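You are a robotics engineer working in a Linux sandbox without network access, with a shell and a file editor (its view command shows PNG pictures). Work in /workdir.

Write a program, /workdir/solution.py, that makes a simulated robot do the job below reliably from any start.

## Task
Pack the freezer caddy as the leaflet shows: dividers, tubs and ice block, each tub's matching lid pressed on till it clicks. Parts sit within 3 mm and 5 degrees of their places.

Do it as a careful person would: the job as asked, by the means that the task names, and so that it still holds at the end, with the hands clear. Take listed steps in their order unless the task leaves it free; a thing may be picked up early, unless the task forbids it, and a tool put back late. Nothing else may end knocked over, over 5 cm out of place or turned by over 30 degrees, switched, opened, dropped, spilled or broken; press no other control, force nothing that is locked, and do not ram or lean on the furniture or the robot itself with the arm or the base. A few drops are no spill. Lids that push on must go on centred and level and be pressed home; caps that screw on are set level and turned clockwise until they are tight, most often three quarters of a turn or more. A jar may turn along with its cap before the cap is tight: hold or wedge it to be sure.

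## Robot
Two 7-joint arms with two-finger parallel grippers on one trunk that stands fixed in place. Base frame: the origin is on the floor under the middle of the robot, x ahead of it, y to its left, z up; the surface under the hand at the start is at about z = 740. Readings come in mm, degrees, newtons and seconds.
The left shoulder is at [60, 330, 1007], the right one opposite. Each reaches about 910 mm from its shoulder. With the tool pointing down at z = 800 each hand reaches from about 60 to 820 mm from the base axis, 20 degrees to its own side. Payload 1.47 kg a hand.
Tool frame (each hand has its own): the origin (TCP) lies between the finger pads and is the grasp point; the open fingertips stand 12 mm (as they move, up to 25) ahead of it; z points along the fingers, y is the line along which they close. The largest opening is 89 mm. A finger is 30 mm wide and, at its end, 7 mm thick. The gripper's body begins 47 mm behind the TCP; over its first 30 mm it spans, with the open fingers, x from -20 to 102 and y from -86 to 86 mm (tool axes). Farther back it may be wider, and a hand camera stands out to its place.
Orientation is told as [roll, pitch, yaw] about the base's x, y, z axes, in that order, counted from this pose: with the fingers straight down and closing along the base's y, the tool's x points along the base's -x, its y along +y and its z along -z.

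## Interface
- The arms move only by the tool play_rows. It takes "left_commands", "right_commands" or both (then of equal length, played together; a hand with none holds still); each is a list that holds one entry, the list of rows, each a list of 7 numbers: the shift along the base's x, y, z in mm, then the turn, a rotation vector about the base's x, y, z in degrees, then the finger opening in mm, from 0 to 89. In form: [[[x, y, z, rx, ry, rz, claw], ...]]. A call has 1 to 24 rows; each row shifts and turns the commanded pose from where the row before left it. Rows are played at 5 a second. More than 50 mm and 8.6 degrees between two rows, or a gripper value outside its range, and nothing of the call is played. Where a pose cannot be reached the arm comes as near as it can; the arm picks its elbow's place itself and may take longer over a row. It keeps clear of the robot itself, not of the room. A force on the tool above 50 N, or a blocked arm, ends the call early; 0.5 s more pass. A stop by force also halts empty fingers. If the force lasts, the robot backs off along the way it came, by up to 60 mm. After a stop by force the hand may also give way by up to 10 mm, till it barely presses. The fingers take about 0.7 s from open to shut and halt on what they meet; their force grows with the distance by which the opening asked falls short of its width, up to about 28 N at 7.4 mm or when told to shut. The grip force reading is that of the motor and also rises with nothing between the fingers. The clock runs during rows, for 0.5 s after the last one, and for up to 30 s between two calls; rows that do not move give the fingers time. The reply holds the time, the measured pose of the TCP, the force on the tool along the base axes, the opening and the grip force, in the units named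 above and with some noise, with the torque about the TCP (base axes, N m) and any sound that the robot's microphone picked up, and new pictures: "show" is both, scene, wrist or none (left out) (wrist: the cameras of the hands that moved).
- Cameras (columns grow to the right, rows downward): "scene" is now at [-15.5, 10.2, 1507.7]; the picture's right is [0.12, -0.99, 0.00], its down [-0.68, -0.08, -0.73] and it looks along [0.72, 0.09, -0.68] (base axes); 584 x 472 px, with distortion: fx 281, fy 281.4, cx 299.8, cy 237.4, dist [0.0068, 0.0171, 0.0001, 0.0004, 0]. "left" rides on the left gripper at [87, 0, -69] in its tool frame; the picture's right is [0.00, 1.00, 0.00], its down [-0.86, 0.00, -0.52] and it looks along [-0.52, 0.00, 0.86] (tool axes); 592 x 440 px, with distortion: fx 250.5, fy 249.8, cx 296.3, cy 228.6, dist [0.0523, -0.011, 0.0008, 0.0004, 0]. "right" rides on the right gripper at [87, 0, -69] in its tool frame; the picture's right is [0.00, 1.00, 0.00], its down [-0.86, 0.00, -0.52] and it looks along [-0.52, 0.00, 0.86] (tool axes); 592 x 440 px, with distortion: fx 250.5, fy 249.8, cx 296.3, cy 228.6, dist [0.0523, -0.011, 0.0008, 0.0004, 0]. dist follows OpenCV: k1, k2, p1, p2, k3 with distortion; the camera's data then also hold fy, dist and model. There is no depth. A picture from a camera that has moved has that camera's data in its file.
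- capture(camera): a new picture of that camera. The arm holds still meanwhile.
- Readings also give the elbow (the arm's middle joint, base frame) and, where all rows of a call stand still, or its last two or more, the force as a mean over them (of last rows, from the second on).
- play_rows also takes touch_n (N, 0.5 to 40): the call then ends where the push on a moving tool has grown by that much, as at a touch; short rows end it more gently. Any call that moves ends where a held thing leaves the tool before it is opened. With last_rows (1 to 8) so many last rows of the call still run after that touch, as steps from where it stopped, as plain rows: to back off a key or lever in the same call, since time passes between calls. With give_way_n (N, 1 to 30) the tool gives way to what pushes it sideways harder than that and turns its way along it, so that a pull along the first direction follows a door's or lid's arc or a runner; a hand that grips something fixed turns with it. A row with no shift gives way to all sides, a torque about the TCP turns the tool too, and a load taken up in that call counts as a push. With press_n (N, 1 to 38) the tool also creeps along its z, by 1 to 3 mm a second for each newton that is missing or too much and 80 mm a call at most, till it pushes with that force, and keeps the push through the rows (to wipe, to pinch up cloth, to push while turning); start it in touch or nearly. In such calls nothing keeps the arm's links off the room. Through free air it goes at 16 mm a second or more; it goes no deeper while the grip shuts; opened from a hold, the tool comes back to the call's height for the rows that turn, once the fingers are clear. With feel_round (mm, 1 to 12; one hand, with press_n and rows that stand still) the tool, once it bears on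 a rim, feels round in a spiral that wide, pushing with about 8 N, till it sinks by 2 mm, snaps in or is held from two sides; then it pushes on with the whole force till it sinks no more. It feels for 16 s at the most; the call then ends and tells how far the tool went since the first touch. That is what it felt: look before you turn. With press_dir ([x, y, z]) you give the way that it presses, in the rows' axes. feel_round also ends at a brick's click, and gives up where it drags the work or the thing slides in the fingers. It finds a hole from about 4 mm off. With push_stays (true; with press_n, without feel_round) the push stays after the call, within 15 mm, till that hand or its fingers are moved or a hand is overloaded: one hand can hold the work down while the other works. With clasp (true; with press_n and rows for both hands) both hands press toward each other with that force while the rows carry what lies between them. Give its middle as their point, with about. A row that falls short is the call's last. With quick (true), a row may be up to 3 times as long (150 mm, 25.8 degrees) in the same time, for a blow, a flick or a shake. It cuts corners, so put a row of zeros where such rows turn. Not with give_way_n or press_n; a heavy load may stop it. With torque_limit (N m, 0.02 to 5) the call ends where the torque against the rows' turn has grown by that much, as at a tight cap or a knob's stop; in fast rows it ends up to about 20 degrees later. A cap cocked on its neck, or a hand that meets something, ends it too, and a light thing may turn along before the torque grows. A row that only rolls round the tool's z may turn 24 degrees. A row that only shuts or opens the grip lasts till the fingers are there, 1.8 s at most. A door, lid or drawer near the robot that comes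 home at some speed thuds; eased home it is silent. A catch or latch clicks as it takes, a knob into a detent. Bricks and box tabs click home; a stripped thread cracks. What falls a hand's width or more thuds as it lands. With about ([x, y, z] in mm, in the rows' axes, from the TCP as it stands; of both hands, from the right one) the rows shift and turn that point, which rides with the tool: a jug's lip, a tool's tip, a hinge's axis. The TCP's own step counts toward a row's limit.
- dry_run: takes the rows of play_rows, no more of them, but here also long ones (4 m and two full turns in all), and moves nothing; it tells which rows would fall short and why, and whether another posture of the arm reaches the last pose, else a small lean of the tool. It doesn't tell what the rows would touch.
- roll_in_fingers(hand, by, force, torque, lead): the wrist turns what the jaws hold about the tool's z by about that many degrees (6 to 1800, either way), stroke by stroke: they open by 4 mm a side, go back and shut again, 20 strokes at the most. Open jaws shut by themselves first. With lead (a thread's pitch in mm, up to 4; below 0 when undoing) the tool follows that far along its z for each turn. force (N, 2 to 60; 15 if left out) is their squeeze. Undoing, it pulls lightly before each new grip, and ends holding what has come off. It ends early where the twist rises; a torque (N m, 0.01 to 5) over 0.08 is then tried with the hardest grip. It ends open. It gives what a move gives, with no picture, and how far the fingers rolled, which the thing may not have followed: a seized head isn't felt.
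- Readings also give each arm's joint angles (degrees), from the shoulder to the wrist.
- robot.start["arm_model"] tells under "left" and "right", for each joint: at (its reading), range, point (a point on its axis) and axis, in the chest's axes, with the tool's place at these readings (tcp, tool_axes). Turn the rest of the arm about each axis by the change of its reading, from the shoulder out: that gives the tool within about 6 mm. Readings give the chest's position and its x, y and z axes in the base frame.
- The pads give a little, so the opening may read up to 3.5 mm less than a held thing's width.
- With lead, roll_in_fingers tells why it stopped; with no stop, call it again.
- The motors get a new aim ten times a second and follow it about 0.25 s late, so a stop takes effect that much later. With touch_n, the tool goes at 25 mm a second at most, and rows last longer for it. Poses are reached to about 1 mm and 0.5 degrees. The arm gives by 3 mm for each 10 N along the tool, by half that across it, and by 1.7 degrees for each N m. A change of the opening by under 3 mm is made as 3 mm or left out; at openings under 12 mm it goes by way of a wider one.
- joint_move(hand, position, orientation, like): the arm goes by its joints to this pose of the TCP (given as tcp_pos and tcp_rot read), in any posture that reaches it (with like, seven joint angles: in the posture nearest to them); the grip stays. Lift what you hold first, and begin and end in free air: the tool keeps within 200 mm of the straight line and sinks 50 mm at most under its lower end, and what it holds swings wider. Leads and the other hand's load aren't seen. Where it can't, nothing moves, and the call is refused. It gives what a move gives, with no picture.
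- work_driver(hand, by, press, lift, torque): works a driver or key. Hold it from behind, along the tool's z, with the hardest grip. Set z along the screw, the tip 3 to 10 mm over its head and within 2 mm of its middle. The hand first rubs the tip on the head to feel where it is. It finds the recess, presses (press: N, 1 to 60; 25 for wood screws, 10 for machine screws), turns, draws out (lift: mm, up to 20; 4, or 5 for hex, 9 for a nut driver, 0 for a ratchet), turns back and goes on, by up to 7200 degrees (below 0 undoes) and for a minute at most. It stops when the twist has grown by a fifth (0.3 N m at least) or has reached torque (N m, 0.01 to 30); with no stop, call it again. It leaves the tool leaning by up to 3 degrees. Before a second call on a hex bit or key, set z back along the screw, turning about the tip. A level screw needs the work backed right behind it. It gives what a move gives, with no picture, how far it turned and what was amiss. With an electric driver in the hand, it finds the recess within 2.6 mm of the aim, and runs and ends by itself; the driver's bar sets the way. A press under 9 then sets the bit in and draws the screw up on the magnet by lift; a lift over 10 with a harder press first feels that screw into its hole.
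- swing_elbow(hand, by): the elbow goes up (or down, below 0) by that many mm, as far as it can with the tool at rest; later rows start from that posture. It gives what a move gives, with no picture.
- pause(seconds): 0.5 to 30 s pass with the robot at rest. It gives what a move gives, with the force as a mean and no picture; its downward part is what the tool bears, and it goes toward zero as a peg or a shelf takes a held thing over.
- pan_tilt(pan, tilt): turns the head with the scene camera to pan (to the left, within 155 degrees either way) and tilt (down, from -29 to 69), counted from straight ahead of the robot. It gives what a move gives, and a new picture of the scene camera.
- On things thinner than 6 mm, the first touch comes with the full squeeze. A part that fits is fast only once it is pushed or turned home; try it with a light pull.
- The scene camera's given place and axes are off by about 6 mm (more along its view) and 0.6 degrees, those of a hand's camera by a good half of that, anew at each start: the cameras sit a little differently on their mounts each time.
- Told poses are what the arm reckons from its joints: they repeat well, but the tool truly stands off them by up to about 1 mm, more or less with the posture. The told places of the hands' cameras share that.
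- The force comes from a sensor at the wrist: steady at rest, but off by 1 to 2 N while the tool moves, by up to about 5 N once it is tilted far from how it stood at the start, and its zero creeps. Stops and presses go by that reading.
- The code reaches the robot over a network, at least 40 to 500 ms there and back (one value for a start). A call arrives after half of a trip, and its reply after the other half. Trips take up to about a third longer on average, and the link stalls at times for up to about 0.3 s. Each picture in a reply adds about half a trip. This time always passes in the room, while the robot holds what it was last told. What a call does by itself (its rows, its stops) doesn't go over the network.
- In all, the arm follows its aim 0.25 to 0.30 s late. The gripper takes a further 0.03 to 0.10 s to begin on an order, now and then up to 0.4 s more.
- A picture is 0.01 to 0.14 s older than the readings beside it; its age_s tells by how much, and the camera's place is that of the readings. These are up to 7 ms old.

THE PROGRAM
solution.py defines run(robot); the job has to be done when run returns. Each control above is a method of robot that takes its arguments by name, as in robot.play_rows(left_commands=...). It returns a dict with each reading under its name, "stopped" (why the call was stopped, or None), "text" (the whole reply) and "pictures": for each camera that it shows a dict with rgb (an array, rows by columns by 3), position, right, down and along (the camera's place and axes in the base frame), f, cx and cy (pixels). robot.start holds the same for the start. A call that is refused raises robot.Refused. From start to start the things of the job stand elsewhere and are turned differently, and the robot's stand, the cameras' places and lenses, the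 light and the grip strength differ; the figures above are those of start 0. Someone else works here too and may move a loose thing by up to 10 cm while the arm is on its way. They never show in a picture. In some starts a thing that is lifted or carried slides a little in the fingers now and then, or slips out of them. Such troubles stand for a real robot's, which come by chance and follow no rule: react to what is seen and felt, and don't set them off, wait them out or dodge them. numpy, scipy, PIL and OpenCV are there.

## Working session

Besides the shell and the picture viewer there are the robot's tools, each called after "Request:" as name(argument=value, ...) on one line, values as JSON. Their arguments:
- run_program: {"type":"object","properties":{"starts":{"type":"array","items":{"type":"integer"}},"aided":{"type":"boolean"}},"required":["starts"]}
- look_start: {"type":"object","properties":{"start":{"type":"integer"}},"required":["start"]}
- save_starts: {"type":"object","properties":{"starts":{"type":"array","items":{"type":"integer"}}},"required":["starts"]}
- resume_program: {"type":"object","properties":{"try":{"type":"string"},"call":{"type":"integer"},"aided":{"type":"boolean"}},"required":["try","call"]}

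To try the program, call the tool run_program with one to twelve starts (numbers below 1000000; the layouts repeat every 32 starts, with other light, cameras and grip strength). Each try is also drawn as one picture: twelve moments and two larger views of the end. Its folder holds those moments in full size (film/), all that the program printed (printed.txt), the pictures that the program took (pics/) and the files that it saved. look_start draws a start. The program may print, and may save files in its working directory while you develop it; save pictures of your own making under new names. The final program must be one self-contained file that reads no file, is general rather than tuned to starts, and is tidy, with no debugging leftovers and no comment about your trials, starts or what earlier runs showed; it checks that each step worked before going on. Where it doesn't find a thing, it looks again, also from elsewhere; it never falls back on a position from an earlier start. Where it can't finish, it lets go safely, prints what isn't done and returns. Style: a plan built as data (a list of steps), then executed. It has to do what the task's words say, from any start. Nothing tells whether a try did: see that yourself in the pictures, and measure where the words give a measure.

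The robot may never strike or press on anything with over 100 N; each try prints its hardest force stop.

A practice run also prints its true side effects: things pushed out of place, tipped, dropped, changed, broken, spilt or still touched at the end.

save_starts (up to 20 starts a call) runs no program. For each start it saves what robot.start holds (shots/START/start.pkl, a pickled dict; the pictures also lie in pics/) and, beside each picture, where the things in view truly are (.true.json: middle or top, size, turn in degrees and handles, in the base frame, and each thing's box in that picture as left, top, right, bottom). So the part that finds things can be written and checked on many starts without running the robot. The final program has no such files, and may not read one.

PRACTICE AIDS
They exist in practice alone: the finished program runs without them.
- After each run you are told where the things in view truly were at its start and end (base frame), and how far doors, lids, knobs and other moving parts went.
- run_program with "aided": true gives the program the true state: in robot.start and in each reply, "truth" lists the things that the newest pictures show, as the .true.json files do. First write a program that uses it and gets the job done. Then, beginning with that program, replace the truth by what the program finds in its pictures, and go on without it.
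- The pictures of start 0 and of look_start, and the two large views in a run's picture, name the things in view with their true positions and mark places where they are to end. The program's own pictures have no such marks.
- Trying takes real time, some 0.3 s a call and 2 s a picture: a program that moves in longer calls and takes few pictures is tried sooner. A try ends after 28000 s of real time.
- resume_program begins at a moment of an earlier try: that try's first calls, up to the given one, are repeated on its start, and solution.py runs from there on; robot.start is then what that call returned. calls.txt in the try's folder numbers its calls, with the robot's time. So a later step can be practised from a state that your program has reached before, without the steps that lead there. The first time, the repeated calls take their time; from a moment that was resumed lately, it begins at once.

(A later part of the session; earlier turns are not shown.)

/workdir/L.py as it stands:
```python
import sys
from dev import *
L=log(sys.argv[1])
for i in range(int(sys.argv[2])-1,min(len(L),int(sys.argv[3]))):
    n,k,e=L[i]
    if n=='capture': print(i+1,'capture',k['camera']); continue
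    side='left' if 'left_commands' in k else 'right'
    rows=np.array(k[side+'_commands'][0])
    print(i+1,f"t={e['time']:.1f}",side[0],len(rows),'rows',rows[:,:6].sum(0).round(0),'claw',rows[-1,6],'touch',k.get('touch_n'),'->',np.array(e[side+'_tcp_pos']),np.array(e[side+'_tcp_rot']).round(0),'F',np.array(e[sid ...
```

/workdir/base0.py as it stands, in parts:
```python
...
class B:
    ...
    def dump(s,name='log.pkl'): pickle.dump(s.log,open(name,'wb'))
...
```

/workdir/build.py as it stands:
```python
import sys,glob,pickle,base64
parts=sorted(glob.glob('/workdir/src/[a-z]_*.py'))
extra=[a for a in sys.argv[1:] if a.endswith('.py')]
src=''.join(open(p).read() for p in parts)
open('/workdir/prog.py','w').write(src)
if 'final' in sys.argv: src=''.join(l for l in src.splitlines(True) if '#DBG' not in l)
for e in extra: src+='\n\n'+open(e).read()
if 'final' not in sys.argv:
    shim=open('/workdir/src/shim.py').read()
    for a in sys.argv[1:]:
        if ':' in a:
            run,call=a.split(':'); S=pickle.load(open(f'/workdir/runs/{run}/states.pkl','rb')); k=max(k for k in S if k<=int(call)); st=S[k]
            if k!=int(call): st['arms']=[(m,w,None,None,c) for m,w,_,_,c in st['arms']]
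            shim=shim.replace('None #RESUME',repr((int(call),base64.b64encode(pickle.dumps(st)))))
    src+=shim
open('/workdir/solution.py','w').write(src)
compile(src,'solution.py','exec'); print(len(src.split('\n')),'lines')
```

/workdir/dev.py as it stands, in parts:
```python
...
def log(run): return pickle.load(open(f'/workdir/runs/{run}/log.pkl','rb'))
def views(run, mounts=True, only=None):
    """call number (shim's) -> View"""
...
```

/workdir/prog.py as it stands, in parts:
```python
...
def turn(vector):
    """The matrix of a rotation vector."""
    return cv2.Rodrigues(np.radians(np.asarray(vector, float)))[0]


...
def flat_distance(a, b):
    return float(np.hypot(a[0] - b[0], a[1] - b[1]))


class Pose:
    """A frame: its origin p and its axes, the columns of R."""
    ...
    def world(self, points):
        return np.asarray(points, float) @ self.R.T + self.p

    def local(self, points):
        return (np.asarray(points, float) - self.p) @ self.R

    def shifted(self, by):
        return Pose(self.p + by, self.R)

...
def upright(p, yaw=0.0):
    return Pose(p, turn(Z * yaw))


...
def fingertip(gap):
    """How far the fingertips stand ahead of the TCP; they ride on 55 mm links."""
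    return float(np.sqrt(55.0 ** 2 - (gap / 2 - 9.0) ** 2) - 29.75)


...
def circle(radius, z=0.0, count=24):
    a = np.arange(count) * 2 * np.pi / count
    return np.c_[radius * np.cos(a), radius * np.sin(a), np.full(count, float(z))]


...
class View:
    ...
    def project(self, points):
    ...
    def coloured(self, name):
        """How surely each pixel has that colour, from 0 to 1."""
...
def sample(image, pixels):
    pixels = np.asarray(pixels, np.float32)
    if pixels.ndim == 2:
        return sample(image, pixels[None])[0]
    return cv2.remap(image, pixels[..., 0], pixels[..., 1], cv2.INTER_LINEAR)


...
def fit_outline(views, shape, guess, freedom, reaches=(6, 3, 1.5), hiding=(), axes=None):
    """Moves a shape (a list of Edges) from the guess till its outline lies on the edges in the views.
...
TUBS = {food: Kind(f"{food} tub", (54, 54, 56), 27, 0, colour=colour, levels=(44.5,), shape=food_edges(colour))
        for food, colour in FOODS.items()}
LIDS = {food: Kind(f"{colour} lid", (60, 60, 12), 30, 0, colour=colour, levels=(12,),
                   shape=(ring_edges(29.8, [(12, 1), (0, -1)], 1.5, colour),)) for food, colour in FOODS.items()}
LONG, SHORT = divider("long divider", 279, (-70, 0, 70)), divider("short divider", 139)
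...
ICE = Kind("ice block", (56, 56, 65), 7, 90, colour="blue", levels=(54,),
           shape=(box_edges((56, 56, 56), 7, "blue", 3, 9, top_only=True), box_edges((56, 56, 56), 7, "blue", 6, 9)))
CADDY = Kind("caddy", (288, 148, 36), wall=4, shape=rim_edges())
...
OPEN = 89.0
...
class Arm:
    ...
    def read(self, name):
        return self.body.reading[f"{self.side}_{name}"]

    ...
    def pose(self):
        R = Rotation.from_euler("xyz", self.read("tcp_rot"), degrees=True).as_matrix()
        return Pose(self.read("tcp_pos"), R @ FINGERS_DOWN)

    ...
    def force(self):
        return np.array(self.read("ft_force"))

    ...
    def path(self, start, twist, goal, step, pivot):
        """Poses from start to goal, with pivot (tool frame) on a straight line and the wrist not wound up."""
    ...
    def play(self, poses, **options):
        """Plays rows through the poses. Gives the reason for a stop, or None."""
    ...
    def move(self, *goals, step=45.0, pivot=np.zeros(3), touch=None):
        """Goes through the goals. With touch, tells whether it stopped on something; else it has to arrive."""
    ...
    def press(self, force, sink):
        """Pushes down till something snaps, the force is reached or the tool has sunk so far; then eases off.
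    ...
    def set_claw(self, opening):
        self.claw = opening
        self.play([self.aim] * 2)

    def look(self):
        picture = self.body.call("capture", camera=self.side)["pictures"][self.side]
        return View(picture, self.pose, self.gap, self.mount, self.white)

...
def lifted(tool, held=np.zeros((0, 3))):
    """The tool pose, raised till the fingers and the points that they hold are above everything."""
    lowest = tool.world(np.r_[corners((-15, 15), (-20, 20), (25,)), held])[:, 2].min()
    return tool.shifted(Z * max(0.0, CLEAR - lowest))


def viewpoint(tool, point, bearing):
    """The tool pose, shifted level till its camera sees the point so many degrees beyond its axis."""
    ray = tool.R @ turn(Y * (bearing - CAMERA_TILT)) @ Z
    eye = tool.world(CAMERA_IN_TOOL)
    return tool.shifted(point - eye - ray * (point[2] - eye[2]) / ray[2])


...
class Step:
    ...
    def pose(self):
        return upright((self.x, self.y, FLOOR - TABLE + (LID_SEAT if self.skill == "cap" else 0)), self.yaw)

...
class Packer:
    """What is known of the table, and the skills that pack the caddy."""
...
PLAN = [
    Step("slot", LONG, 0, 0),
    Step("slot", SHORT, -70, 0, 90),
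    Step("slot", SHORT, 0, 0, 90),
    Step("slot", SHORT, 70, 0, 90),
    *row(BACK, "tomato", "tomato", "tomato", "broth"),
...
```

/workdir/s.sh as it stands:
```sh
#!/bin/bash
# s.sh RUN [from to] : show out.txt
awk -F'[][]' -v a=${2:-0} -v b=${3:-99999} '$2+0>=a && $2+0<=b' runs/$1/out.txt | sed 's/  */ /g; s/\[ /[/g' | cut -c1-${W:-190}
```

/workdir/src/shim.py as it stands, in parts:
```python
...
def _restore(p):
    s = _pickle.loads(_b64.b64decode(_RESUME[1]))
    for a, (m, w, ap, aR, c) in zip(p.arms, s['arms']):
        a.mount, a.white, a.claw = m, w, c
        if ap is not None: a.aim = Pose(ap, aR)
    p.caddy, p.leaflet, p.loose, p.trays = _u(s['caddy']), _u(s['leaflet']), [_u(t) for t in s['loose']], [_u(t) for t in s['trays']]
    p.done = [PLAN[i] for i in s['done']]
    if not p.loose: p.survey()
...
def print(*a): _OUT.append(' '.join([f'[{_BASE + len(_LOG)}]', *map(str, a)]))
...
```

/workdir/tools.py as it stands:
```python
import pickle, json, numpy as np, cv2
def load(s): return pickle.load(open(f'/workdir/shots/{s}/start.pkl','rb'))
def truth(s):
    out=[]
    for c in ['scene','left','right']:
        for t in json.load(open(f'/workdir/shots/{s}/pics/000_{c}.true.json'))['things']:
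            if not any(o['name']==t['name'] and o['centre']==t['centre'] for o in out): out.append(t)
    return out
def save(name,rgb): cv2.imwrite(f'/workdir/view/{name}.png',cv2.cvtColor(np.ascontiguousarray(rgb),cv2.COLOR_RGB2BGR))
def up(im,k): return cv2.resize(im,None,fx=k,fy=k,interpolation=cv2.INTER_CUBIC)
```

Request:
resume_program(try="013_start2", call=517, aided=true)

```text
start 2: the program ran to its end; ended at 902 s after 37 calls; force stops 0; side effects: none; picture: runs/014_start2/film.png
truly, at the start (base frame, mm): freezer caddy middle [527.0, 95.0, 758.0], turned 170.0 degrees; long divider middle [796.0, 100.0, 762.0], turned -90.0 degrees; short divider middle [724.0, 178.0, 762.0], turned -90.0 degrees; short divider middle [724.0, 22.0, 762.0], turned -90.0 degrees; short divider middle [760.0, 22.0, 762.0], turned -90.0 degrees; frozen tomato tub middle [660.0, 412.0, 772.0], turned -90.0 degrees; frozen tomato tub middle [567.0, 503.0, 772.0], turned -90.0 degrees; frozen tomato tub middle [756.0, 403.0, 772.0], turned 144.0 degrees; frozen broth tub middle [567.0, 412.0, 772.0], turned -90.0 degrees; frozen spinach tub middle [655.0, 311.0, 772.0], turned 90.0 degrees; frozen spinach tub middle [772.0, 493.0, 772.0], turned 171.0 degrees; frozen broth tub middle [660.0, 503.0, 772.0], turned -90.0 degrees; ice block middle [567.0, 321.0, 776.0], turned -90.0 degrees; tub lid middle [562.0, -308.0, 750.0], turned -87.0 degrees; tub lid middle [646.0, -122.0, 750.0], turned -87.0 degrees; tub lid middle [726.0, -179.0, 750.0], turned -79.0 degrees
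truly, at the end (base frame, mm): freezer caddy middle [525.0, 93.0, 758.0], turned 171.0 degrees; long divider middle [524.0, 93.0, 762.0], turned -9.0 degrees; short divider middle [455.0, 105.0, 762.0], turned -99.0 degrees; short divider middle [524.0, 93.0, 762.0], turned -100.0 degrees; short divider middle [593.0, 82.0, 762.0], turned -99.0 degrees; frozen tomato tub middle [496.0, 133.0, 772.0], turned -134.0 degrees; frozen tomato tub middle [426.0, 146.0, 772.0], turned -165.0 degrees; frozen tomato tub middle [566.0, 121.0, 772.0], turned 106.0 degrees; frozen broth tub middle [634.0, 111.0, 772.0], turned -132.0 degrees; frozen spinach tub middle [655.0, 311.0, 772.0], turned 90.0 degrees; frozen spinach tub middle [772.0, 493.0, 772.0], turned 171.0 degrees; frozen broth tub middle [660.0, 503.0, 772.0], turned -90.0 degrees; ice block middle [567.0, 321.0, 776.0], turned -90.0 degrees; tub lid middle [562.0, -308.0, 750.0], turned -87.0 degrees; tub lid middle [496.0, 133.0, 799.0], turned -134.0 degrees; tub lid middle [426.0, 146.0, 798.0], turned -59.0 degrees
```

```bash
cd /workdir && ./s.sh 014_start2; python3 L.py 014_start2 518 560 | cut -c1-210 | sed 's/rows.*->//' | cut -c1-110; tail -5 runs/014_start2/calls.txt; sed -n '500,503p' runs/013_start2/calls.txt | cut -c1-200
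```

```text
[519] same touch False [0.3 0.1 -3.9]
[522] pressed 3 [0. -0.1 -7.5] [0. -0.6 1.1]
[523] same False [0.3 0. -11.2]
[526] +x touch False [0.2 -0.1 -4.1]
[529] pressed 3 [0. -0.2 -7.6] [0.1 -0.8 0.7]
[530] +x False [0.3 -0.3 -11.4]
[533] -x touch False [-0.1 -0.1 -4.5]
[536] pressed 3 [0.2 -0.1 -7.5] [0.1 -0.5 0.7]
[537] -x False [0.2 0.1 -12.8]
[540] +y touch False [0.3 -0.3 -3.4]
[543] pressed 3 [0.2 0.2 -6.9] [0.2 -1.2 1. ]
[544] +y False [0.3 -0.2 -9.4]
[547] -y touch False [0.7 -0.3 -3.4]
[550] pressed 3 [-0.3 -0.2 -7.5] [0.1 -0.9 1.1]
[551] -y False [0.5 -0.5 -10.6]
518 t=862.9 r 3  [496.2 133.2 837.4] [   0.    0. -150.] F [-0.2 -1.1  0.8] gap 88.8 0.1  
519 t=864.9 r 7  [496.3 133.1 825.6] [   0.    0. -150.] F [-0.1 -0.5  1.2] gap 88.8 0.0  
520 t=865.7 r 1  [496.4 133.1 822.9] [   0.    0. -150.] F [-0.1 -0.6  0.8] gap 88.8 0.0  
521 t=866.5 r 1  [496.1 132.8 820.1] [   0.    0. -150.] F [-0.2 -0.6  0.7] gap 88.8 0.2  
522 t=867.3 r 1  [496.3 133.  818.1] [   0.    0. -150.] F [ 0.  -0.6  1.1] gap 88.8 0.1  
523 t=868.3 r 2  [496.3 133.  818.3] [   0.    0. -150.] F [ 0.  -0.7  1.1] gap 88.8 0.0  
524 t=869.5 r 3  [496.3 133.3 832.6] [   0.    0. -150.] F [-0.4 -0.8  0.5] gap 88.8 0.1  
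525 t=870.7 r 3  [509.8 132.6 837.3] [   0.    0. -150.] F [ 0.2 -0.9  0.8] gap 88.8 0.1  
526 t=872.7 r 7  [510.2 132.9 825.4] [   0.    0. -150.] F [-0.1 -0.8  0.8] gap 88.8 0.2  
527 t=873.5 r 1  [510.1 132.8 823.1] [   0.    0. -150.] F [-0.3 -0.7  0.7] gap 88.8 0.1  
528 t=874.4 r 1  [510.4 132.7 820.1] [   0.    0. -150.] F [ 0.  -1.1  0.9] gap 88.8 0.1  
529 t=875.2 r 1  [510.2 132.7 817.8] [   0.    0. -150.] F [ 0.1 -0.8  0.7] gap 88.8 0.0  
530 t=876.2 r 2  [510.3 132.7 818.1] [   0.    0. -150.] F [-0.1 -0.6  1. ] gap 88.8 0.0  
531 t=877.4 r 3  [510.2 132.7 833.1] [   0.    0. -150.] F [-0.2 -1.   0.8] gap 88.8 0.0  
532 t=878.6 r 3  [482.4 133.1 837.1] [   0.    0. -150.] F [ 0.1 -1.   0.8] gap 88.8 0.0  
533 t=880.6 r 7  [481.9 132.9 825. ] [   0.    0. -150.] F [-0.3 -0.6  0.9] gap 88.8 0.1  
534 t=881.4 r 1  [482.3 133.  822.6] [   0.    0. -150.] F [ 0.  -0.5  1. ] gap 88.8 0.1  
535 t=882.2 r 1  [481.9 132.8 819.7] [   0.    0. -150.] F [-0.2 -0.7  0.8] gap 88.8 0.1  
536 t=883.0 r 1  [482.1 132.8 817.5] [   0.    0. -150.] F [ 0.1 -0.5  0.7] gap 88.8 0.1  
537 t=884.0 r 2  [482.2 133.1 816.7] [   0.    0. -150.] F [ 0.2 -1.   0.9] gap 88.8 0.1  
538 t=885.2 r 3  [481.8 133.  832.3] [   0.    0. -150.] F [-0.4 -1.1  0.4] gap 88.8 0.1  
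539 t=886.5 r 3  [495.8 146.8 836.7] [   0.    0. -150.] F [-0.3 -0.9  0.4] gap 88.8 0.0  
540 t=888.5 r 7  [496.3 146.7 826.1] [   0.    0. -150.] F [-0.1 -0.8  1.3] gap 88.8 0.1  
541 t=889.3 r 1  [496.2 146.7 823.6] [   0.    0. -150.] F [ 0.1 -0.6  1. ] gap 88.8 0.1  
542 t=890.1 r 1  [496.2 146.5 821.6] [   0.    0. -150.] F [ 0.3 -1.   0.8] gap 88.8 0.0  
543 t=890.9 r 1  [496.5 146.9 819.2] [   0.    0. -150.] F [ 0.2 -1.2  1. ] gap 88.8 0.0  
544 t=891.9 r 2  [496.3 146.8 820.1] [   0.    0. -150.] F [-0.1 -1.   0.8] gap 88.8 0.0  
545 t=893.1 r 3  [496.1 146.1 834.8] [   0.    0. -150.] F [-0.1 -1.   0.7] gap 88.8 0.0  
546 t=894.3 r 3  [496.6 118.5 837.9] [   0.    0. -150.] F [ 0.  -1.1  0.7] gap 88.8 0.1  
547 t=896.5 r 8  [496.7 118.7 826.1] [   0.    0. -150.] F [ 0.4 -1.3  1.1] gap 88.8 0.0  
548 t=897.3 r 1  [496.4 119.  823. ] [   0.    0. -150.] F [ 0.2 -0.7  0.7] gap 88.8 0.1  
549 t=898.1 r 1  [496.5 119.  820.8] [   0.    0. -150.] F [ 0.  -0.7  1.2] gap 88.8 0.0  
550 t=898.9 r 1  [496.4 118.5 818.6] [   0.    0. -150.] F [ 0.1 -0.9  1.1] gap 88.8 0.0  
551 t=899.9 r 2  [496.5 118.5 818.9] [   0.    0. -150.] F [ 0.  -0.7  0.8] gap 88.8 0.2  
552 t=901.1 r 3  [497.1 118.7 834.1] [   0.    0. -150.] F [-0.4 -1.   1. ] gap 88.8 0.0  
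553 t=902.1 r 2  [464.3 114.7 863.9] [   0.    0. -150.] F [-0.4 -0.9  1. ] gap 88.8 0.1  
554 capture right
550 898.9 s play_rows
551 899.9 s play_rows
552 901.1 s play_rows
553 902.1 s play_rows
554 902.2 s capture
500 843.9 s play_rows
501 846.2 s play_rows
502 847.0 s play_rows
503 847.8 s play_rows
```

```bash
cd /workdir && cat > exp4.py <<'E'
def run(robot):
    p = Packer(robot, PLAN); _restore(p)
    for a in p.arms: a.aim = a.pose
    arm = p.body.right; arm.claw = 0
    R = arm.aim.R; c = np.array([496.0, 133.0, 829.5])
    for name, d in (("same", (0, 0)), ("+x", (14, 0)), ("-x", (-14, 0)), ("+y", (0, 14)), ("-y", (0, -14))):
        tool = Pose(c + (*d, 0), R)
        arm.move(arm.aim, tool.shifted(Z * 8))
        t = arm.move(tool.shifted(-Z * 4), step=2, touch=4)
        print(name, "touch", t, arm.pose.p - tool.p)
        ok = arm.press(32, 6)
        print(name, ok, arm.pose.p - tool.p)
        arm.move(arm.aim.shifted(Z * 12), step=8)
        if ok: break
    arm.claw = OPEN
    arm.move(viewpoint(lifted(arm.aim).shifted(Z*20), np.r_[c[:2], 800], 10))
    arm.look()
E
python3 build.py exp4.py 013_start2:517
```

```text
1267 lines
```

Request:
resume_program(try="013_start2", call=517)

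```text
start 2: the program ran to its end; ended at 944 s after 83 calls; force stops 0; side effects: none; picture: runs/015_start2/film.png
truly, at the start (base frame, mm): freezer caddy middle [527.0, 95.0, 758.0], turned 170.0 degrees; long divider middle [796.0, 100.0, 762.0], turned -90.0 degrees; short divider middle [724.0, 178.0, 762.0], turned -90.0 degrees; short divider middle [724.0, 22.0, 762.0], turned -90.0 degrees; short divider middle [760.0, 22.0, 762.0], turned -90.0 degrees; frozen tomato tub middle [660.0, 412.0, 772.0], turned -90.0 degrees; frozen tomato tub middle [567.0, 503.0, 772.0], turned -90.0 degrees; frozen tomato tub middle [756.0, 403.0, 772.0], turned 144.0 degrees; frozen broth tub middle [567.0, 412.0, 772.0], turned -90.0 degrees; frozen spinach tub middle [655.0, 311.0, 772.0], turned 90.0 degrees; frozen spinach tub middle [772.0, 493.0, 772.0], turned 171.0 degrees; frozen broth tub middle [660.0, 503.0, 772.0], turned -90.0 degrees; ice block middle [567.0, 321.0, 776.0], turned -90.0 degrees; tub lid middle [562.0, -308.0, 750.0], turned -87.0 degrees; tub lid middle [646.0, -122.0, 750.0], turned -87.0 degrees; tub lid middle [726.0, -179.0, 750.0], turned -79.0 degrees
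truly, at the end (base frame, mm): freezer caddy middle [525.0, 93.0, 758.0], turned 171.0 degrees; long divider middle [525.0, 93.0, 762.0], turned -9.0 degrees; short divider middle [455.0, 105.0, 762.0], turned -99.0 degrees; short divider middle [525.0, 93.0, 762.0], turned -100.0 degrees; short divider middle [593.0, 82.0, 762.0], turned -99.0 degrees; frozen tomato tub middle [497.0, 133.0, 772.0], turned -135.0 degrees; frozen tomato tub middle [427.0, 146.0, 772.0], turned -165.0 degrees; frozen tomato tub middle [566.0, 121.0, 772.0], turned 106.0 degrees; frozen spinach tub middle [655.0, 311.0, 772.0], turned 90.0 degrees; frozen spinach tub middle [772.0, 493.0, 772.0], turned 171.0 degrees; frozen broth tub middle [660.0, 503.0, 772.0], turned -90.0 degrees; ice block middle [567.0, 321.0, 776.0], turned -90.0 degrees; tub lid middle [562.0, -308.0, 750.0], turned -87.0 degrees; tub lid middle [497.0, 133.0, 799.0], turned -134.0 degrees; tub lid middle [427.0, 146.0, 798.0], turned -59.0 degrees; tub lid middle [654.0, -304.0, 750.0], turned -87.0 degrees
```

```bash
cd /workdir && ./s.sh 015_start2
```

```text
[519] same touch True [0.6 0.5 0.2]
[531] pressed 12 [0.8 0.6 -0.9] [1.7 0.8 34.5]
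[532] same False [1. 0.5 0.2]
[535] +x touch True [0.3 0.3 0.1]
[547] pressed 12 [0.4 0.7 -0.8] [1.5 -1.3 34.1]
[548] +x False [0.2 0.6 0.1]
[551] -x touch True [0.3 0.1 0.2]
[563] pressed 12 [0.7 0.9 -0.8] [-0.7 0.3 34.2]
[564] -x False [0.5 -0.3 0.1]
[567] +y touch True [0.2 0.1 0.2]
[580] pressed 13 [0.5 0.8 -1. ] [0.8 0.9 36.9]
[581] +y False [-0.5 -0.8 0.1]
[584] -y touch True [0. -0.1 0.2]
[596] pressed 12 [0.7 0.8 -0.8] [-0.2 -1.1 35.5]
[597] -y False [0.1 0.2 -0.1]
```

```bash
cd /workdir && cat > exp4.py <<'E'
def run(robot):
    p = Packer(robot, PLAN); _restore(p)
    for a in p.arms: a.aim = a.pose
    arm = p.body.right; arm.claw = 0
    R = arm.aim.R; c = np.array([496.0, 133.0, 829.5])
    tool = Pose(c, R)
    def down(F):
        for _ in range(16):
            here = arm.pose
            if arm.force[2] > F or p.body.snaps: break
            arm.play([Pose(arm.aim.p + (tool.p - here.p) * (1, 1, 0) - 2.5 * Z, tool.R @ here.R.T @ arm.aim.R)])
    def rep(n):
        v = arm.look()
        print(n, p.body.snaps, arm.pose.p - tool.p, arm.force, arm.read("torque"), [(t['name'][-3:], t['centre'], t['yaw']) for t in p.body.reading['truth'] if flat_distance(t['centre'], c) < 10])
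    arm.move(arm.aim, tool.shifted(Z * 8))
    arm.move(tool.shifted(-Z * 4), step=2, touch=4)
    down(26); rep("loaded")
    base = arm.aim
    for a in (8, -8, 0):
        if p.body.snaps: break
        arm.play([Pose(base.p, turn(Z * a / 2) @ base.R), Pose(base.p, turn(Z * a) @ base.R)]); rep(f"twist {a}")
    for d in ((3, 0), (0, 3), (-3, 0), (0, -3), (0, 0)):
        if p.body.snaps: break
        arm.play([base.shifted((*d, 0))] * 2); rep(f"wiggle {d}")
    down(44); rep("hard")
    arm.move(Pose(arm.pose.p, R), step=5); arm.move(tool.shifted(Z * 12), step=8)
    # grip the lid, lift 20 mm slowly, see whether the tub follows
    g = Pose((496, 133, 793 + 1.5 + fingertip(60)), R)
    arm.set_claw(72); arm.move(g, step=4, touch=5); arm.set_claw(48); rep("gripped")
    arm.move(g.shifted(Z * 6), step=1); rep("up 6")
    arm.move(g.shifted(Z * 20), step=2); rep("up 20")
    arm.move(g.shifted(-Z * 1), step=2, touch=4); rep("down")
    arm.set_claw(72); arm.move(arm.aim.shifted(Z * 30)); rep("end")
E
python3 build.py exp4.py 013_start2:517
```

```text
1283 lines
```

Request:
resume_program(try="013_start2", call=517, aided=true)

```text
start 2: the program ran to its end; ended at 904 s after 50 calls; force stops 0; side effects: none; picture: runs/016_start2/film.png
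truly, at the start (base frame, mm): freezer caddy middle [527.0, 95.0, 758.0], turned 170.0 degrees; long divider middle [796.0, 100.0, 762.0], turned -90.0 degrees; short divider middle [724.0, 178.0, 762.0], turned -90.0 degrees; short divider middle [724.0, 22.0, 762.0], turned -90.0 degrees; short divider middle [760.0, 22.0, 762.0], turned -90.0 degrees; frozen tomato tub middle [660.0, 412.0, 772.0], turned -90.0 degrees; frozen tomato tub middle [567.0, 503.0, 772.0], turned -90.0 degrees; frozen tomato tub middle [756.0, 403.0, 772.0], turned 144.0 degrees; frozen broth tub middle [567.0, 412.0, 772.0], turned -90.0 degrees; frozen spinach tub middle [655.0, 311.0, 772.0], turned 90.0 degrees; frozen spinach tub middle [772.0, 493.0, 772.0], turned 171.0 degrees; frozen broth tub middle [660.0, 503.0, 772.0], turned -90.0 degrees; ice block middle [567.0, 321.0, 776.0], turned -90.0 degrees; tub lid middle [562.0, -308.0, 750.0], turned -87.0 degrees; tub lid middle [646.0, -122.0, 750.0], turned -87.0 degrees; tub lid middle [726.0, -179.0, 750.0], turned -79.0 degrees
truly, at the end (base frame, mm): freezer caddy middle [525.0, 93.0, 758.0], turned 171.0 degrees; long divider middle [524.0, 93.0, 762.0], turned -9.0 degrees; short divider middle [455.0, 105.0, 762.0], turned -99.0 degrees; short divider middle [525.0, 93.0, 762.0], turned -100.0 degrees; short divider middle [593.0, 82.0, 762.0], turned -99.0 degrees; frozen tomato tub middle [496.0, 134.0, 772.0], turned -137.0 degrees; frozen tomato tub middle [426.0, 146.0, 772.0], turned -165.0 degrees; frozen tomato tub middle [566.0, 121.0, 772.0], turned 106.0 degrees; frozen broth tub middle [634.0, 111.0, 772.0], turned -132.0 degrees; frozen spinach tub middle [655.0, 311.0, 772.0], turned 90.0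 degrees; frozen spinach tub middle [772.0, 493.0, 772.0], turned 171.0 degrees; frozen broth tub middle [660.0, 503.0, 772.0], turned -90.0 degrees; ice block middle [567.0, 321.0, 776.0], turned -90.0 degrees; tub lid middle [497.0, 134.0, 799.0], turned -133.0 degrees; tub lid middle [426.0, 146.0, 798.0], turned -59.0 degrees; tub lid middle [654.0, -304.0, 750.0], turned -87.0 degrees
```

```bash
cd /workdir && W=250 ./s.sh 016_start2
```

```text
[529] loaded 0 [0.8 0.8 -0.3] [-1. -1.9 27.3] [0.06, 0.06, 0.0] [('tub', [496.0, 134.0, 772.0], -135.0), ('lid', [496.0, 134.0, 799.0], -134.0)]
[531] twist 8 0 [0.5 1.2 -0.3] [-0.1 -1.1 27. ] [0.02, 0.08, -0.07] [('tub', [496.0, 134.0, 772.0], -131.0), ('lid', [496.0, 134.0, 799.0], -126.0)]
[533] twist -8 0 [0.7 0.9 -0.3] [0.2 -2. 27. ] [0.03, 0.05, 0.07] [('tub', [496.0, 134.0, 772.0], -142.0), ('lid', [496.0, 134.0, 799.0], -142.0)]
[535] twist 0 0 [0.5 1.1 -0.3] [0. -0.3 26.4] [0.07, 0.05, -0.06] [('tub', [496.0, 134.0, 772.0], -138.0), ('lid', [496.0, 134.0, 799.0], -134.0)]
[537] wiggle (3, 0) 0 [1.1 1.2 -0.7] [-2.7 -2.3 27.8] [0.04, 0.19, -0.01] [('tub', [496.0, 134.0, 772.0], -137.0), ('lid', [497.0, 134.0, 799.0], -134.0)]
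[539] wiggle (0, 3) 0 [1.1 1.6 -0.7] [-1.2 -4.9 28.5] [-0.03, 0.1, 0.02] [('tub', [496.0, 135.0, 772.0], -138.0), ('lid', [497.0, 135.0, 799.0], -134.0)]
[541] wiggle (-3, 0) 0 [-0.3 1. -0.3] [4.9 1.3 24.4] [0.13, -0.02, 0.0] [('tub', [496.0, 134.0, 772.0], -138.0), ('lid', [496.0, 134.0, 799.0], -134.0)]
[543] wiggle (0, -3) 0 [-0.1 0.7 -0.4] [2.3 3.2 24.5] [0.17, 0.01, -0.01] [('tub', [496.0, 134.0, 772.0], -137.0), ('lid', [496.0, 134.0, 799.0], -134.0)]
[545] wiggle (0, 0) 0 [0. 1.1 -0.5] [0. -2. 27.] [0.06, 0.07, 0.01] [('tub', [496.0, 134.0, 772.0], -137.0), ('lid', [496.0, 134.0, 799.0], -134.0)]
[552] hard 0 [0.9 0.9 -0.7] [-3.1 0. 44.6] [0.11, 0.13, 0.04] [('tub', [496.0, 134.0, 772.0], -137.0), ('lid', [496.0, 134.0, 799.0], -134.0)]
[558] gripped 0 [0.4 0.4 -14.3] [0.1 -0.6 1.6] [0.08, 0.01, 0.01] [('tub', [496.0, 134.0, 772.0], -137.0), ('lid', [497.0, 134.0, 799.0], -134.0)]
[560] up 6 0 [-0.1 0.1 -8.2] [0.4 -0.7 -0.1] [0.08, 0.08, 0.0] [('tub', [496.0, 133.0, 778.0], -137.0), ('lid', [496.0, 133.0, 805.0], -134.0)]
[562] up 20 0 [0.3 -0.4 6.4] [-0.1 -1. -0.1] [0.13, 0.0, 0.0] [('tub', [496.0, 133.0, 793.0], -137.0), ('lid', [496.0, 133.0, 820.0], -133.0)]
[564] down 0 [0.4 0.6 -14.3] [-0.3 -0.9 0.4] [0.13, -0.02, -0.01] [('tub', [496.0, 134.0, 772.0], -137.0), ('lid', [497.0, 134.0, 799.0], -133.0)]
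[567] end 0 [1.1 0.2 16.4] [0.1 -0.8 1. ] [0.11, 0.02, 0.0] [('tub', [496.0, 134.0, 772.0], -137.0), ('lid', [497.0, 134.0, 799.0], -133.0)]
```

```bash
cd /workdir && python3 L.py 013_start2 1 900 | grep -a heard | cut -c1-200; python3 L.py 013_start2 449 461 | cut -c1-170; python3 L.py 013_start2 494 497 | cut -c1-170; cat > exp4.py <<'E'
def run(robot):
    p = Packer(robot, PLAN); _restore(p)
    for a in p.arms: a.aim = a.pose
    arm = p.body.right; arm.claw = 72
    R = arm.aim.R; c = np.r_[arm.pose.p[:2], 829.5]
    tool = Pose(c, R)
    def rep(n):
        v = arm.look()
        print(n, p.body.snaps, arm.pose.p - tool.p, arm.force, [(t['name'][-3:], t['centre'], t['yaw']) for t in p.body.reading['truth'] if flat_distance(t['centre'], c) < 10])
    rep("start")
    g = Pose((*c[:2], 793 + 1.5 + fingertip(60)), R)
    arm.move(g, step=4, touch=5); arm.set_claw(48); rep("gripped")
    arm.move(g.shifted(Z * 6), step=1); rep("up 6")
    arm.move(g.shifted(Z * 20), step=2); rep("up 20")
    arm.move(g.shifted(-Z * 1), step=2, touch=4); rep("down")
    arm.set_claw(72); arm.move(arm.aim.shifted(Z * 30)); rep("end")
E
python3 build.py exp4.py 013_start2:498
```

```text
469 t=800.9 r 1 rows [-0. -1. -2.  0.  0.  0.] claw 0.0 touch None -> [425.5 144.4 828.1] [   0.    0. -144.] F [-1.3 -2.3 20.8] gap 0.0 22.1  ['heard: snap']
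501 t=846.2 r 9 rows [ -0.   0. -14.  -0.   0.  -0.] claw 0.0 touch 4 -> [494.7 134.1 829.6] [   0.    0. -150.] F [ 0.6 -1.2  1.4] gap 0.0 21.9 stopped in row 9 (right hand): the force on the tool ch
449 t=778.4 r 6 rows [ 45.  32. -14.   0.   0.  -0.] claw 48.0 touch None -> [425.9 143.6 828.9] [   0.    0. -144.] F [-0.3 -0.6  0.1] gap 60.1 28.4  
450 capture right
451 t=780.4 r 7 rows [ -0.  -0. -16.   0.   0.  -0.] claw 48.0 touch 4 -> [425.1 143.3 819.1] [   0.    0. -144.] F [ 0.  -1.1  0.3] gap 60.1 28.5 stopped in row 7 (right
452 t=782.0 r 5 rows [ 0.  0. 24.  0.  0.  0.] claw 48.0 touch None -> [425.9 143.6 844.2] [   0.    0. -144.] F [-0.2 -0.5  0.3] gap 59.5 28.0  
453 t=783.9 r 5 rows [-47. -32.  -1.   0.   0.  -0.] claw 48.0 touch None -> [378.8 110.6 843.1] [  -0.    0. -144.] F [-0.2 -1.2  0.5] gap 59.5 28.1  
454 capture right
455 t=785.9 r 6 rows [ 46.  32. -14.  -0.   0.   0.] claw 48.0 touch None -> [425.2 142.  829.5] [  -0.    0. -144.] F [-0.1 -0.8  0.9] gap 59.5 27.3  
456 capture right
457 t=788.0 r 7 rows [ -0.  -1. -16.  -0.   0.  -0.] claw 48.0 touch 4 -> [424.9 142.3 815.4] [   0.    0. -144.] F [-0.2 -0.8  1.1] gap 59.5 27.4 stopped in row 7 (right
458 t=789.3 r 2 rows [0. 0. 0. 0. 0. 0.] claw 72.0 touch None -> [424.9 142.2 815.4] [   0.    0. -144.] F [-0.1 -0.6  0.5] gap 72.0 0.1  
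459 t=790.7 r 4 rows [ 0.  0. 22.  0.  0.  0.] claw 72.0 touch None -> [424.6 141.9 837.8] [   0.    0. -144.] F [-0.3 -0.8  0.4] gap 72.0 0.1  
460 t=792.3 r 2 rows [0. 0. 0. 0. 0. 0.] claw 0.0 touch None -> [424.6 141.9 837.7] [   0.    0. -144.] F [-0.3 -0.4  0.6] gap 0.0 22.1  
461 t=793.3 r 2 rows [0. 1. 1. 0. 0. 0.] claw 0.0 touch None -> [424.7 144.2 837.9] [   0.    0. -144.] F [-0.4 -0.5  0.8] gap 0.0 21.6  
494 t=836.6 r 6 rows [ 51.  28. -13.   0.   0.  -0.] claw 48.0 touch None -> [494.9 132.9 829.6] [   0.    0. -150.] F [-0.3 -0.7  0.7] gap 59.5 28.1  
495 capture right
496 t=838.7 r 7 rows [  0.  -0. -16.  -0.   0.  -0.] claw 48.0 touch 4 -> [495.3 132.6 815.8] [   0.    0. -150.] F [-0.1 -0.9  3.3] gap 59.5 28.1  
497 t=839.9 r 2 rows [0. 0. 0. 0. 0. 0.] claw 72.0 touch None -> [495.4 132.5 813.6] [   0.    0. -150.] F [-0.3 -0.3  0.7] gap 71.6 0.0  
1266 lines
```

Request:
resume_program(try="013_start2", call=498, aided=true)

```text
start 2: the program ran to its end; ended at 855 s after 13 calls; force stops 0; side effects: none; picture: runs/017_start2/film.png
truly, at the start (base frame, mm): freezer caddy middle [527.0, 95.0, 758.0], turned 170.0 degrees; long divider middle [796.0, 100.0, 762.0], turned -90.0 degrees; short divider middle [724.0, 178.0, 762.0], turned -90.0 degrees; short divider middle [724.0, 22.0, 762.0], turned -90.0 degrees; short divider middle [760.0, 22.0, 762.0], turned -90.0 degrees; frozen tomato tub middle [660.0, 412.0, 772.0], turned -90.0 degrees; frozen tomato tub middle [567.0, 503.0, 772.0], turned -90.0 degrees; frozen tomato tub middle [756.0, 403.0, 772.0], turned 144.0 degrees; frozen broth tub middle [567.0, 412.0, 772.0], turned -90.0 degrees; frozen spinach tub middle [655.0, 311.0, 772.0], turned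 90.0 degrees; frozen spinach tub middle [772.0, 493.0, 772.0], turned 171.0 degrees; frozen broth tub middle [660.0, 503.0, 772.0], turned -90.0 degrees; ice block middle [567.0, 321.0, 776.0], turned -90.0 degrees; tub lid middle [562.0, -308.0, 750.0], turned -87.0 degrees; tub lid middle [646.0, -122.0, 750.0], turned -87.0 degrees; tub lid middle [726.0, -179.0, 750.0], turned -79.0 degrees
truly, at the end (base frame, mm): freezer caddy middle [525.0, 93.0, 758.0], turned 171.0 degrees; long divider middle [524.0, 93.0, 762.0], turned -9.0 degrees; short divider middle [455.0, 105.0, 762.0], turned -99.0 degrees; short divider middle [524.0, 93.0, 762.0], turned -100.0 degrees; short divider middle [593.0, 82.0, 762.0], turned -99.0 degrees; frozen tomato tub middle [495.0, 133.0, 772.0], turned -134.0 degrees; frozen tomato tub middle [426.0, 146.0, 772.0], turned -165.0 degrees; frozen tomato tub middle [566.0, 121.0, 772.0], turned 106.0 degrees; frozen broth tub middle [634.0, 111.0, 772.0], turned -132.0 degrees; frozen spinach tub middle [655.0, 311.0, 772.0], turned 90.0 degrees; frozen spinach tub middle [772.0, 493.0, 772.0], turned 171.0 degrees; frozen broth tub middle [660.0, 503.0, 772.0], turned -90.0 degrees; ice block middle [567.0, 321.0, 776.0], turned -90.0 degrees; tub lid middle [496.0, 133.0, 799.0], turned -134.0 degrees; tub lid middle [426.0, 146.0, 798.0], turned -59.0 degrees; tub lid middle [654.0, -304.0, 750.0], turned -87.0 degrees
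```

```bash
cd /workdir && W=250 ./s.sh 017_start2
```

```text
[499] start 0 [0. 0. 7.] [0.1 -0.7 0.6] [('tub', [495.0, 133.0, 772.0], -134.0), ('lid', [496.0, 133.0, 799.0], -134.0)]
[502] gripped 0 [0.3 0. -13.6] [0.1 -1. 1.4] [('tub', [495.0, 133.0, 772.0], -134.0), ('lid', [496.0, 133.0, 799.0], -134.0)]
[504] up 6 0 [0. -0.2 -7.8] [0. -0.7 0.9] [('tub', [495.0, 133.0, 772.0], -134.0), ('lid', [495.0, 132.0, 805.0], -134.0)]
[506] up 20 0 [-0.2 -0.2 5.8] [0. -0.8 0.6] [('tub', [495.0, 133.0, 772.0], -134.0), ('lid', [495.0, 132.0, 819.0], -134.0)]
[508] down 0 [0.6 0. -13.7] [-0.4 -0.5 3. ] [('tub', [495.0, 133.0, 772.0], -134.0), ('lid', [496.0, 133.0, 799.0], -134.0)]
[511] end 0 [0.3 -0.3 15.8] [0. -0.8 0.5] [('tub', [495.0, 133.0, 772.0], -134.0), ('lid', [496.0, 133.0, 799.0], -134.0)]
```

```bash
cd /workdir
cat > m6.py <<'E'
from dev import *
import pickle
rows=[]
for run in ['013_start1','013_start2','013_start3','013_start4']:
    V=views(run)
    for n,v in V.items():
        if n<40 or not v.truth or n>560: continue
        for t in v.truth:
            if t.get('tilt'): continue
            c=np.array(t['centre']); nm=t['name']
            if nm=='tub lid' and c[2]==750: kinds=list(LIDS.values()); z=744
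            elif nm=='tub lid' and c[2]==798: kinds=list(LIDS.values()); z=792
            elif nm.startswith('frozen') and c[2]==772: kinds=[TUBS[nm.split()[1]]]; z=744
            elif 'caddy' in nm: kinds=[CADDY]; z=740
            elif 'ice' in nm and c[2]==776: kinds=[ICE]; z=744
            elif 'divider' in nm and c[2]==762: kinds=[LONG if 'long' in nm else SHORT]; z=744
            else: continue
            pose=upright((c[0],c[1],z),t['yaw']); q=v.camera.local(pose.world((0,0,kinds[0].size[2])))
            if q[2]<40 or np.hypot(q[0],q[1])/q[2]>0.7: continue
            if len(kinds)>1:
                px=v.project(pose.world(circle(15,12,8))); kinds=[max(kinds,key=lambda k:sample(v.coloured(k.colour),px).mean())]
            k=kinds[0]
            f=fit_outline([v],k.shape,pose,(3,3,5,0,0,2 if k.period else 0),(4,2,1.5))
            if f.support>0.85 and f.count>45:
                rows.append((run,v.side,n,nm.replace('frozen ','')+('' if z!=792 else ' closed'),np.linalg.norm(q),*(f.pose.p-pose.p),f.doubt[2]))
pickle.dump(rows,open('/tmp/m6.pkl','wb'))
E
time python3 m6.py; python3 - <<'E'
import pickle,numpy as np
R=pickle.load(open('/tmp/m6.pkl','rb'))
names=sorted({r[3] for r in R})
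for nm in names:
    s=''
    for lo,hi in ((0,130),(130,180),(180,260),(260,500)):
        z=[r[7] for r in R if r[3]==nm and lo<=r[4]<hi]
        s+=f'  {lo}-{hi}: '+(f'{np.median(z):5.1f} n={len(z):3d}' if z else ' '*11)
    print(f'{nm:16s}',s)
for key in sorted({r[:2] for r in R}):
    print(key,[ (nm[:7],round(float(np.median([r[7] for r in R if r[:2]==key and r[3]==nm and r[4]<260])),1)) for nm in names if any(r[:2]==key and r[3]==nm and r[4]<260 for r in R)])
E
```

```text
broth tub          0-130:  -0.6 n= 18  130-180:  -0.0 n= 15  180-260:   0.7 n= 18  260-500:   1.7 n=134
freezer caddy      0-130:              130-180:  -1.7 n=  7  180-260:  -0.9 n= 49  260-500:  -0.9 n=117
ice block          0-130:   0.3 n=  2  130-180:  -0.3 n=  3  180-260:  -1.4 n= 16  260-500:  -2.1 n= 75
long divider       0-130:              130-180:  -0.3 n= 11  180-260:  -1.2 n= 20  260-500:  -2.0 n= 38
short divider      0-130:  -1.0 n= 14  130-180:  -1.0 n= 30  180-260:  -1.7 n= 37  260-500:  -2.0 n=131
spinach tub        0-130:  -0.1 n=  8  130-180:  -1.2 n= 16  180-260:  -0.8 n= 43  260-500:  -0.0 n= 98
tomato tub         0-130:  -0.0 n= 25  130-180:  -0.7 n= 17  180-260:  -0.0 n= 42  260-500:   0.4 n=174
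tub lid            0-130:  -0.9 n=  9  130-180:  -1.9 n=  5  180-260:  -2.2 n=  6  260-500:  -3.2 n=185
tub lid closed     0-130:  -1.3 n= 19  130-180:  -2.2 n= 21  180-260:  -2.8 n= 11  260-500:  -3.5 n= 24
('013_start1', 'left') [('broth t', -0.7), ('freezer', -1.3), ('ice blo', -0.3), ('long di', -0.3), ('short d', -2.6), ('spinach', -1.5), ('tomato ', -1.2), ('tub lid', -2.7)]
('013_start1', 'right') [('broth t', -0.6), ('freezer', -0.4), ('long di', -0.9), ('short d', -0.3), ('spinach', -0.1), ('tomato ', -0.0), ('tub lid', -0.8), ('tub lid', -1.3)]
('013_start2', 'left') [('broth t', -0.0), ('freezer', -2.0), ('ice blo', -2.8), ('long di', -1.8), ('short d', -1.9), ('spinach', -0.4), ('tomato ', 0.3), ('tub lid', -2.0)]
('013_start2', 'right') [('short d', -1.9), ('tomato ', -0.5), ('tub lid', -2.0), ('tub lid', -2.5)]
('013_start3', 'left') [('broth t', 0.2), ('freezer', -0.8), ('ice blo', -1.3), ('long di', 0.9), ('short d', -1.0), ('spinach', -1.0), ('tomato ', 0.1)]
('013_start3', 'right') [('freezer', -1.3), ('long di', -2.4), ('short d', -0.7), ('tub lid', -1.2)]
('013_start4', 'left') [('broth t', 0.3), ('freezer', -0.7), ('ice blo', -0.7), ('long di', -0.4), ('short d', -1.0), ('spinach', -0.7), ('tomato ', 0.3), ('tub lid', -1.8)]
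('013_start4', 'right') [('broth t', -0.5), ('freezer', -0.9), ('long di', 0.5), ('short d', -2.1), ('spinach', -2.0), ('tomato ', -1.5), ('tub lid', -2.1), ('tub lid', -2.4)]
real	1m2.637s
user	0m57.654s
sys	0m4.350s
```

```bash
cd /workdir && python3 - <<'E'
from dev import *
L=log('013_start1')
for i in list(range(680,690))+[47,48]:
    if i>=len(L): continue
    n,k,e=L[i]
    if n=='capture': continue
    print(i+1,len(list(k.values())[0][0]),e['left_tcp_pos'],e['left_tcp_rot'],e['left_joint angles'],e['left_elbow'],e['left_ft_force'],e['stopped'])
print(L[688][2]['text'][:600])
E
python3 - <<'E'
import sys; sys.path.insert(0,'/workdir')
from tools import *
s=load(1); print(s['arm_model']['left']['range'], s['left_joint angles'],s['right_joint angles'])
E
```

```text
681 10 [621.5, 479.9, 925.3] [-0.3, 30.9, 180.0] [101.5, -19.1, -117.6, 125.6, -21.5, 16.8, -2.8] [129.1, 437.0, 1275.8] [0.6, -0.1, 0.1] None
683 6 [621.5, 370.3, 926.0] [0.2, 30.9, -179.8] [112.4, -11.9, -118.0, 130.3, -23.8, 14.4, 12.7] [135.0, 390.1, 1289.1] [0.9, -0.2, 0.0] None
685 7 [621.0, 209.9, 926.1] [0.1, 30.9, -179.9] [141.4, -12.2, -128.9, 125.4, -43.3, 20.9, 46.8] [159.0, 356.8, 1286.0] [0.7, -0.1, 0.0] None
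687 7 [621.5, 50.2, 926.4] [-0.3, 31.0, 179.8] [160.9, -28.8, -124.2, 108.1, -63.4, 42.3, 72.1] [231.9, 343.9, 1250.0] [0.8, -0.1, -0.1] None
689 14 [425.9, 303.8, 987.8] [-0.1, 7.8, 145.1] [72.6, -52.8, -54.6, 137.2, -41.4, 74.7, 3.8] [37.0, 547.9, 1209.0] [0.5, 0.8, -0.8] stopped in row 12 (left hand): the arm was blocked; the commanded pose is now the measured one
48 14 [369.7, 379.6, 1000.0] [-0.2, 0.2, 135.0] [13.0, -34.3, -18.1, 140.8, -10.5, 72.2, -43.9] [-57.2, 374.1, 1277.0] [0.2, 0.2, -0.2] None
49 10 [369.6, 379.6, 999.9] [-0.2, 0.2, 135.1] [13.0, -34.3, -18.1, 140.9, -10.6, 72.2, -43.8] [-57.2, 374.1, 1277.0] [-0.1, 0.0, -0.3] None
time: 1167.5
left_tcp_pos: [425.9, 303.8, 987.8]
left_tcp_rot: [-0.1, 7.8, 145.1]
left_ft_force: [0.5, 0.8, -0.8]
left_torque: [-0.14, 0.06, -0.03]
left_finger_gap: 9.6
left_grasp_force: 0.0
left_joint angles: [72.6, -52.8, -54.6, 137.2, -41.4, 74.7, 3.8]
left_elbow: [37.0, 547.9, 1209.0]
right_tcp_pos: [370.5, -380.5, 1000.3]
right_tcp_rot: [0.0, -0.1, -135.0]
right_ft_force: [-0.4, 0.0, -0.2]
right_torque: [0.0, -0.1, 0.01]
right_finger_gap: 9.1
right_grasp_force: 0.1
right_joint angles: [38.1, -41.7, -36.9, 139.3, -24.2, 77.4, -30.5]
right_elbow: [-49.1, -456.0, 1254.0]
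left joints allow a 
[[-175.0, 175.0], [-116.0, 118.0], [-175.0, 175.0], [-3.0, 181.0], [-175.0, 175.0], [-95.0, 178.0], [-175.0, 175.0]] [40.2, -11.2, -13.0, 117.6, -2.6, 73.3, -151.7] [88.8, -46.2, -59.3, 121.4, -38.4, 87.3, -138.5]
```

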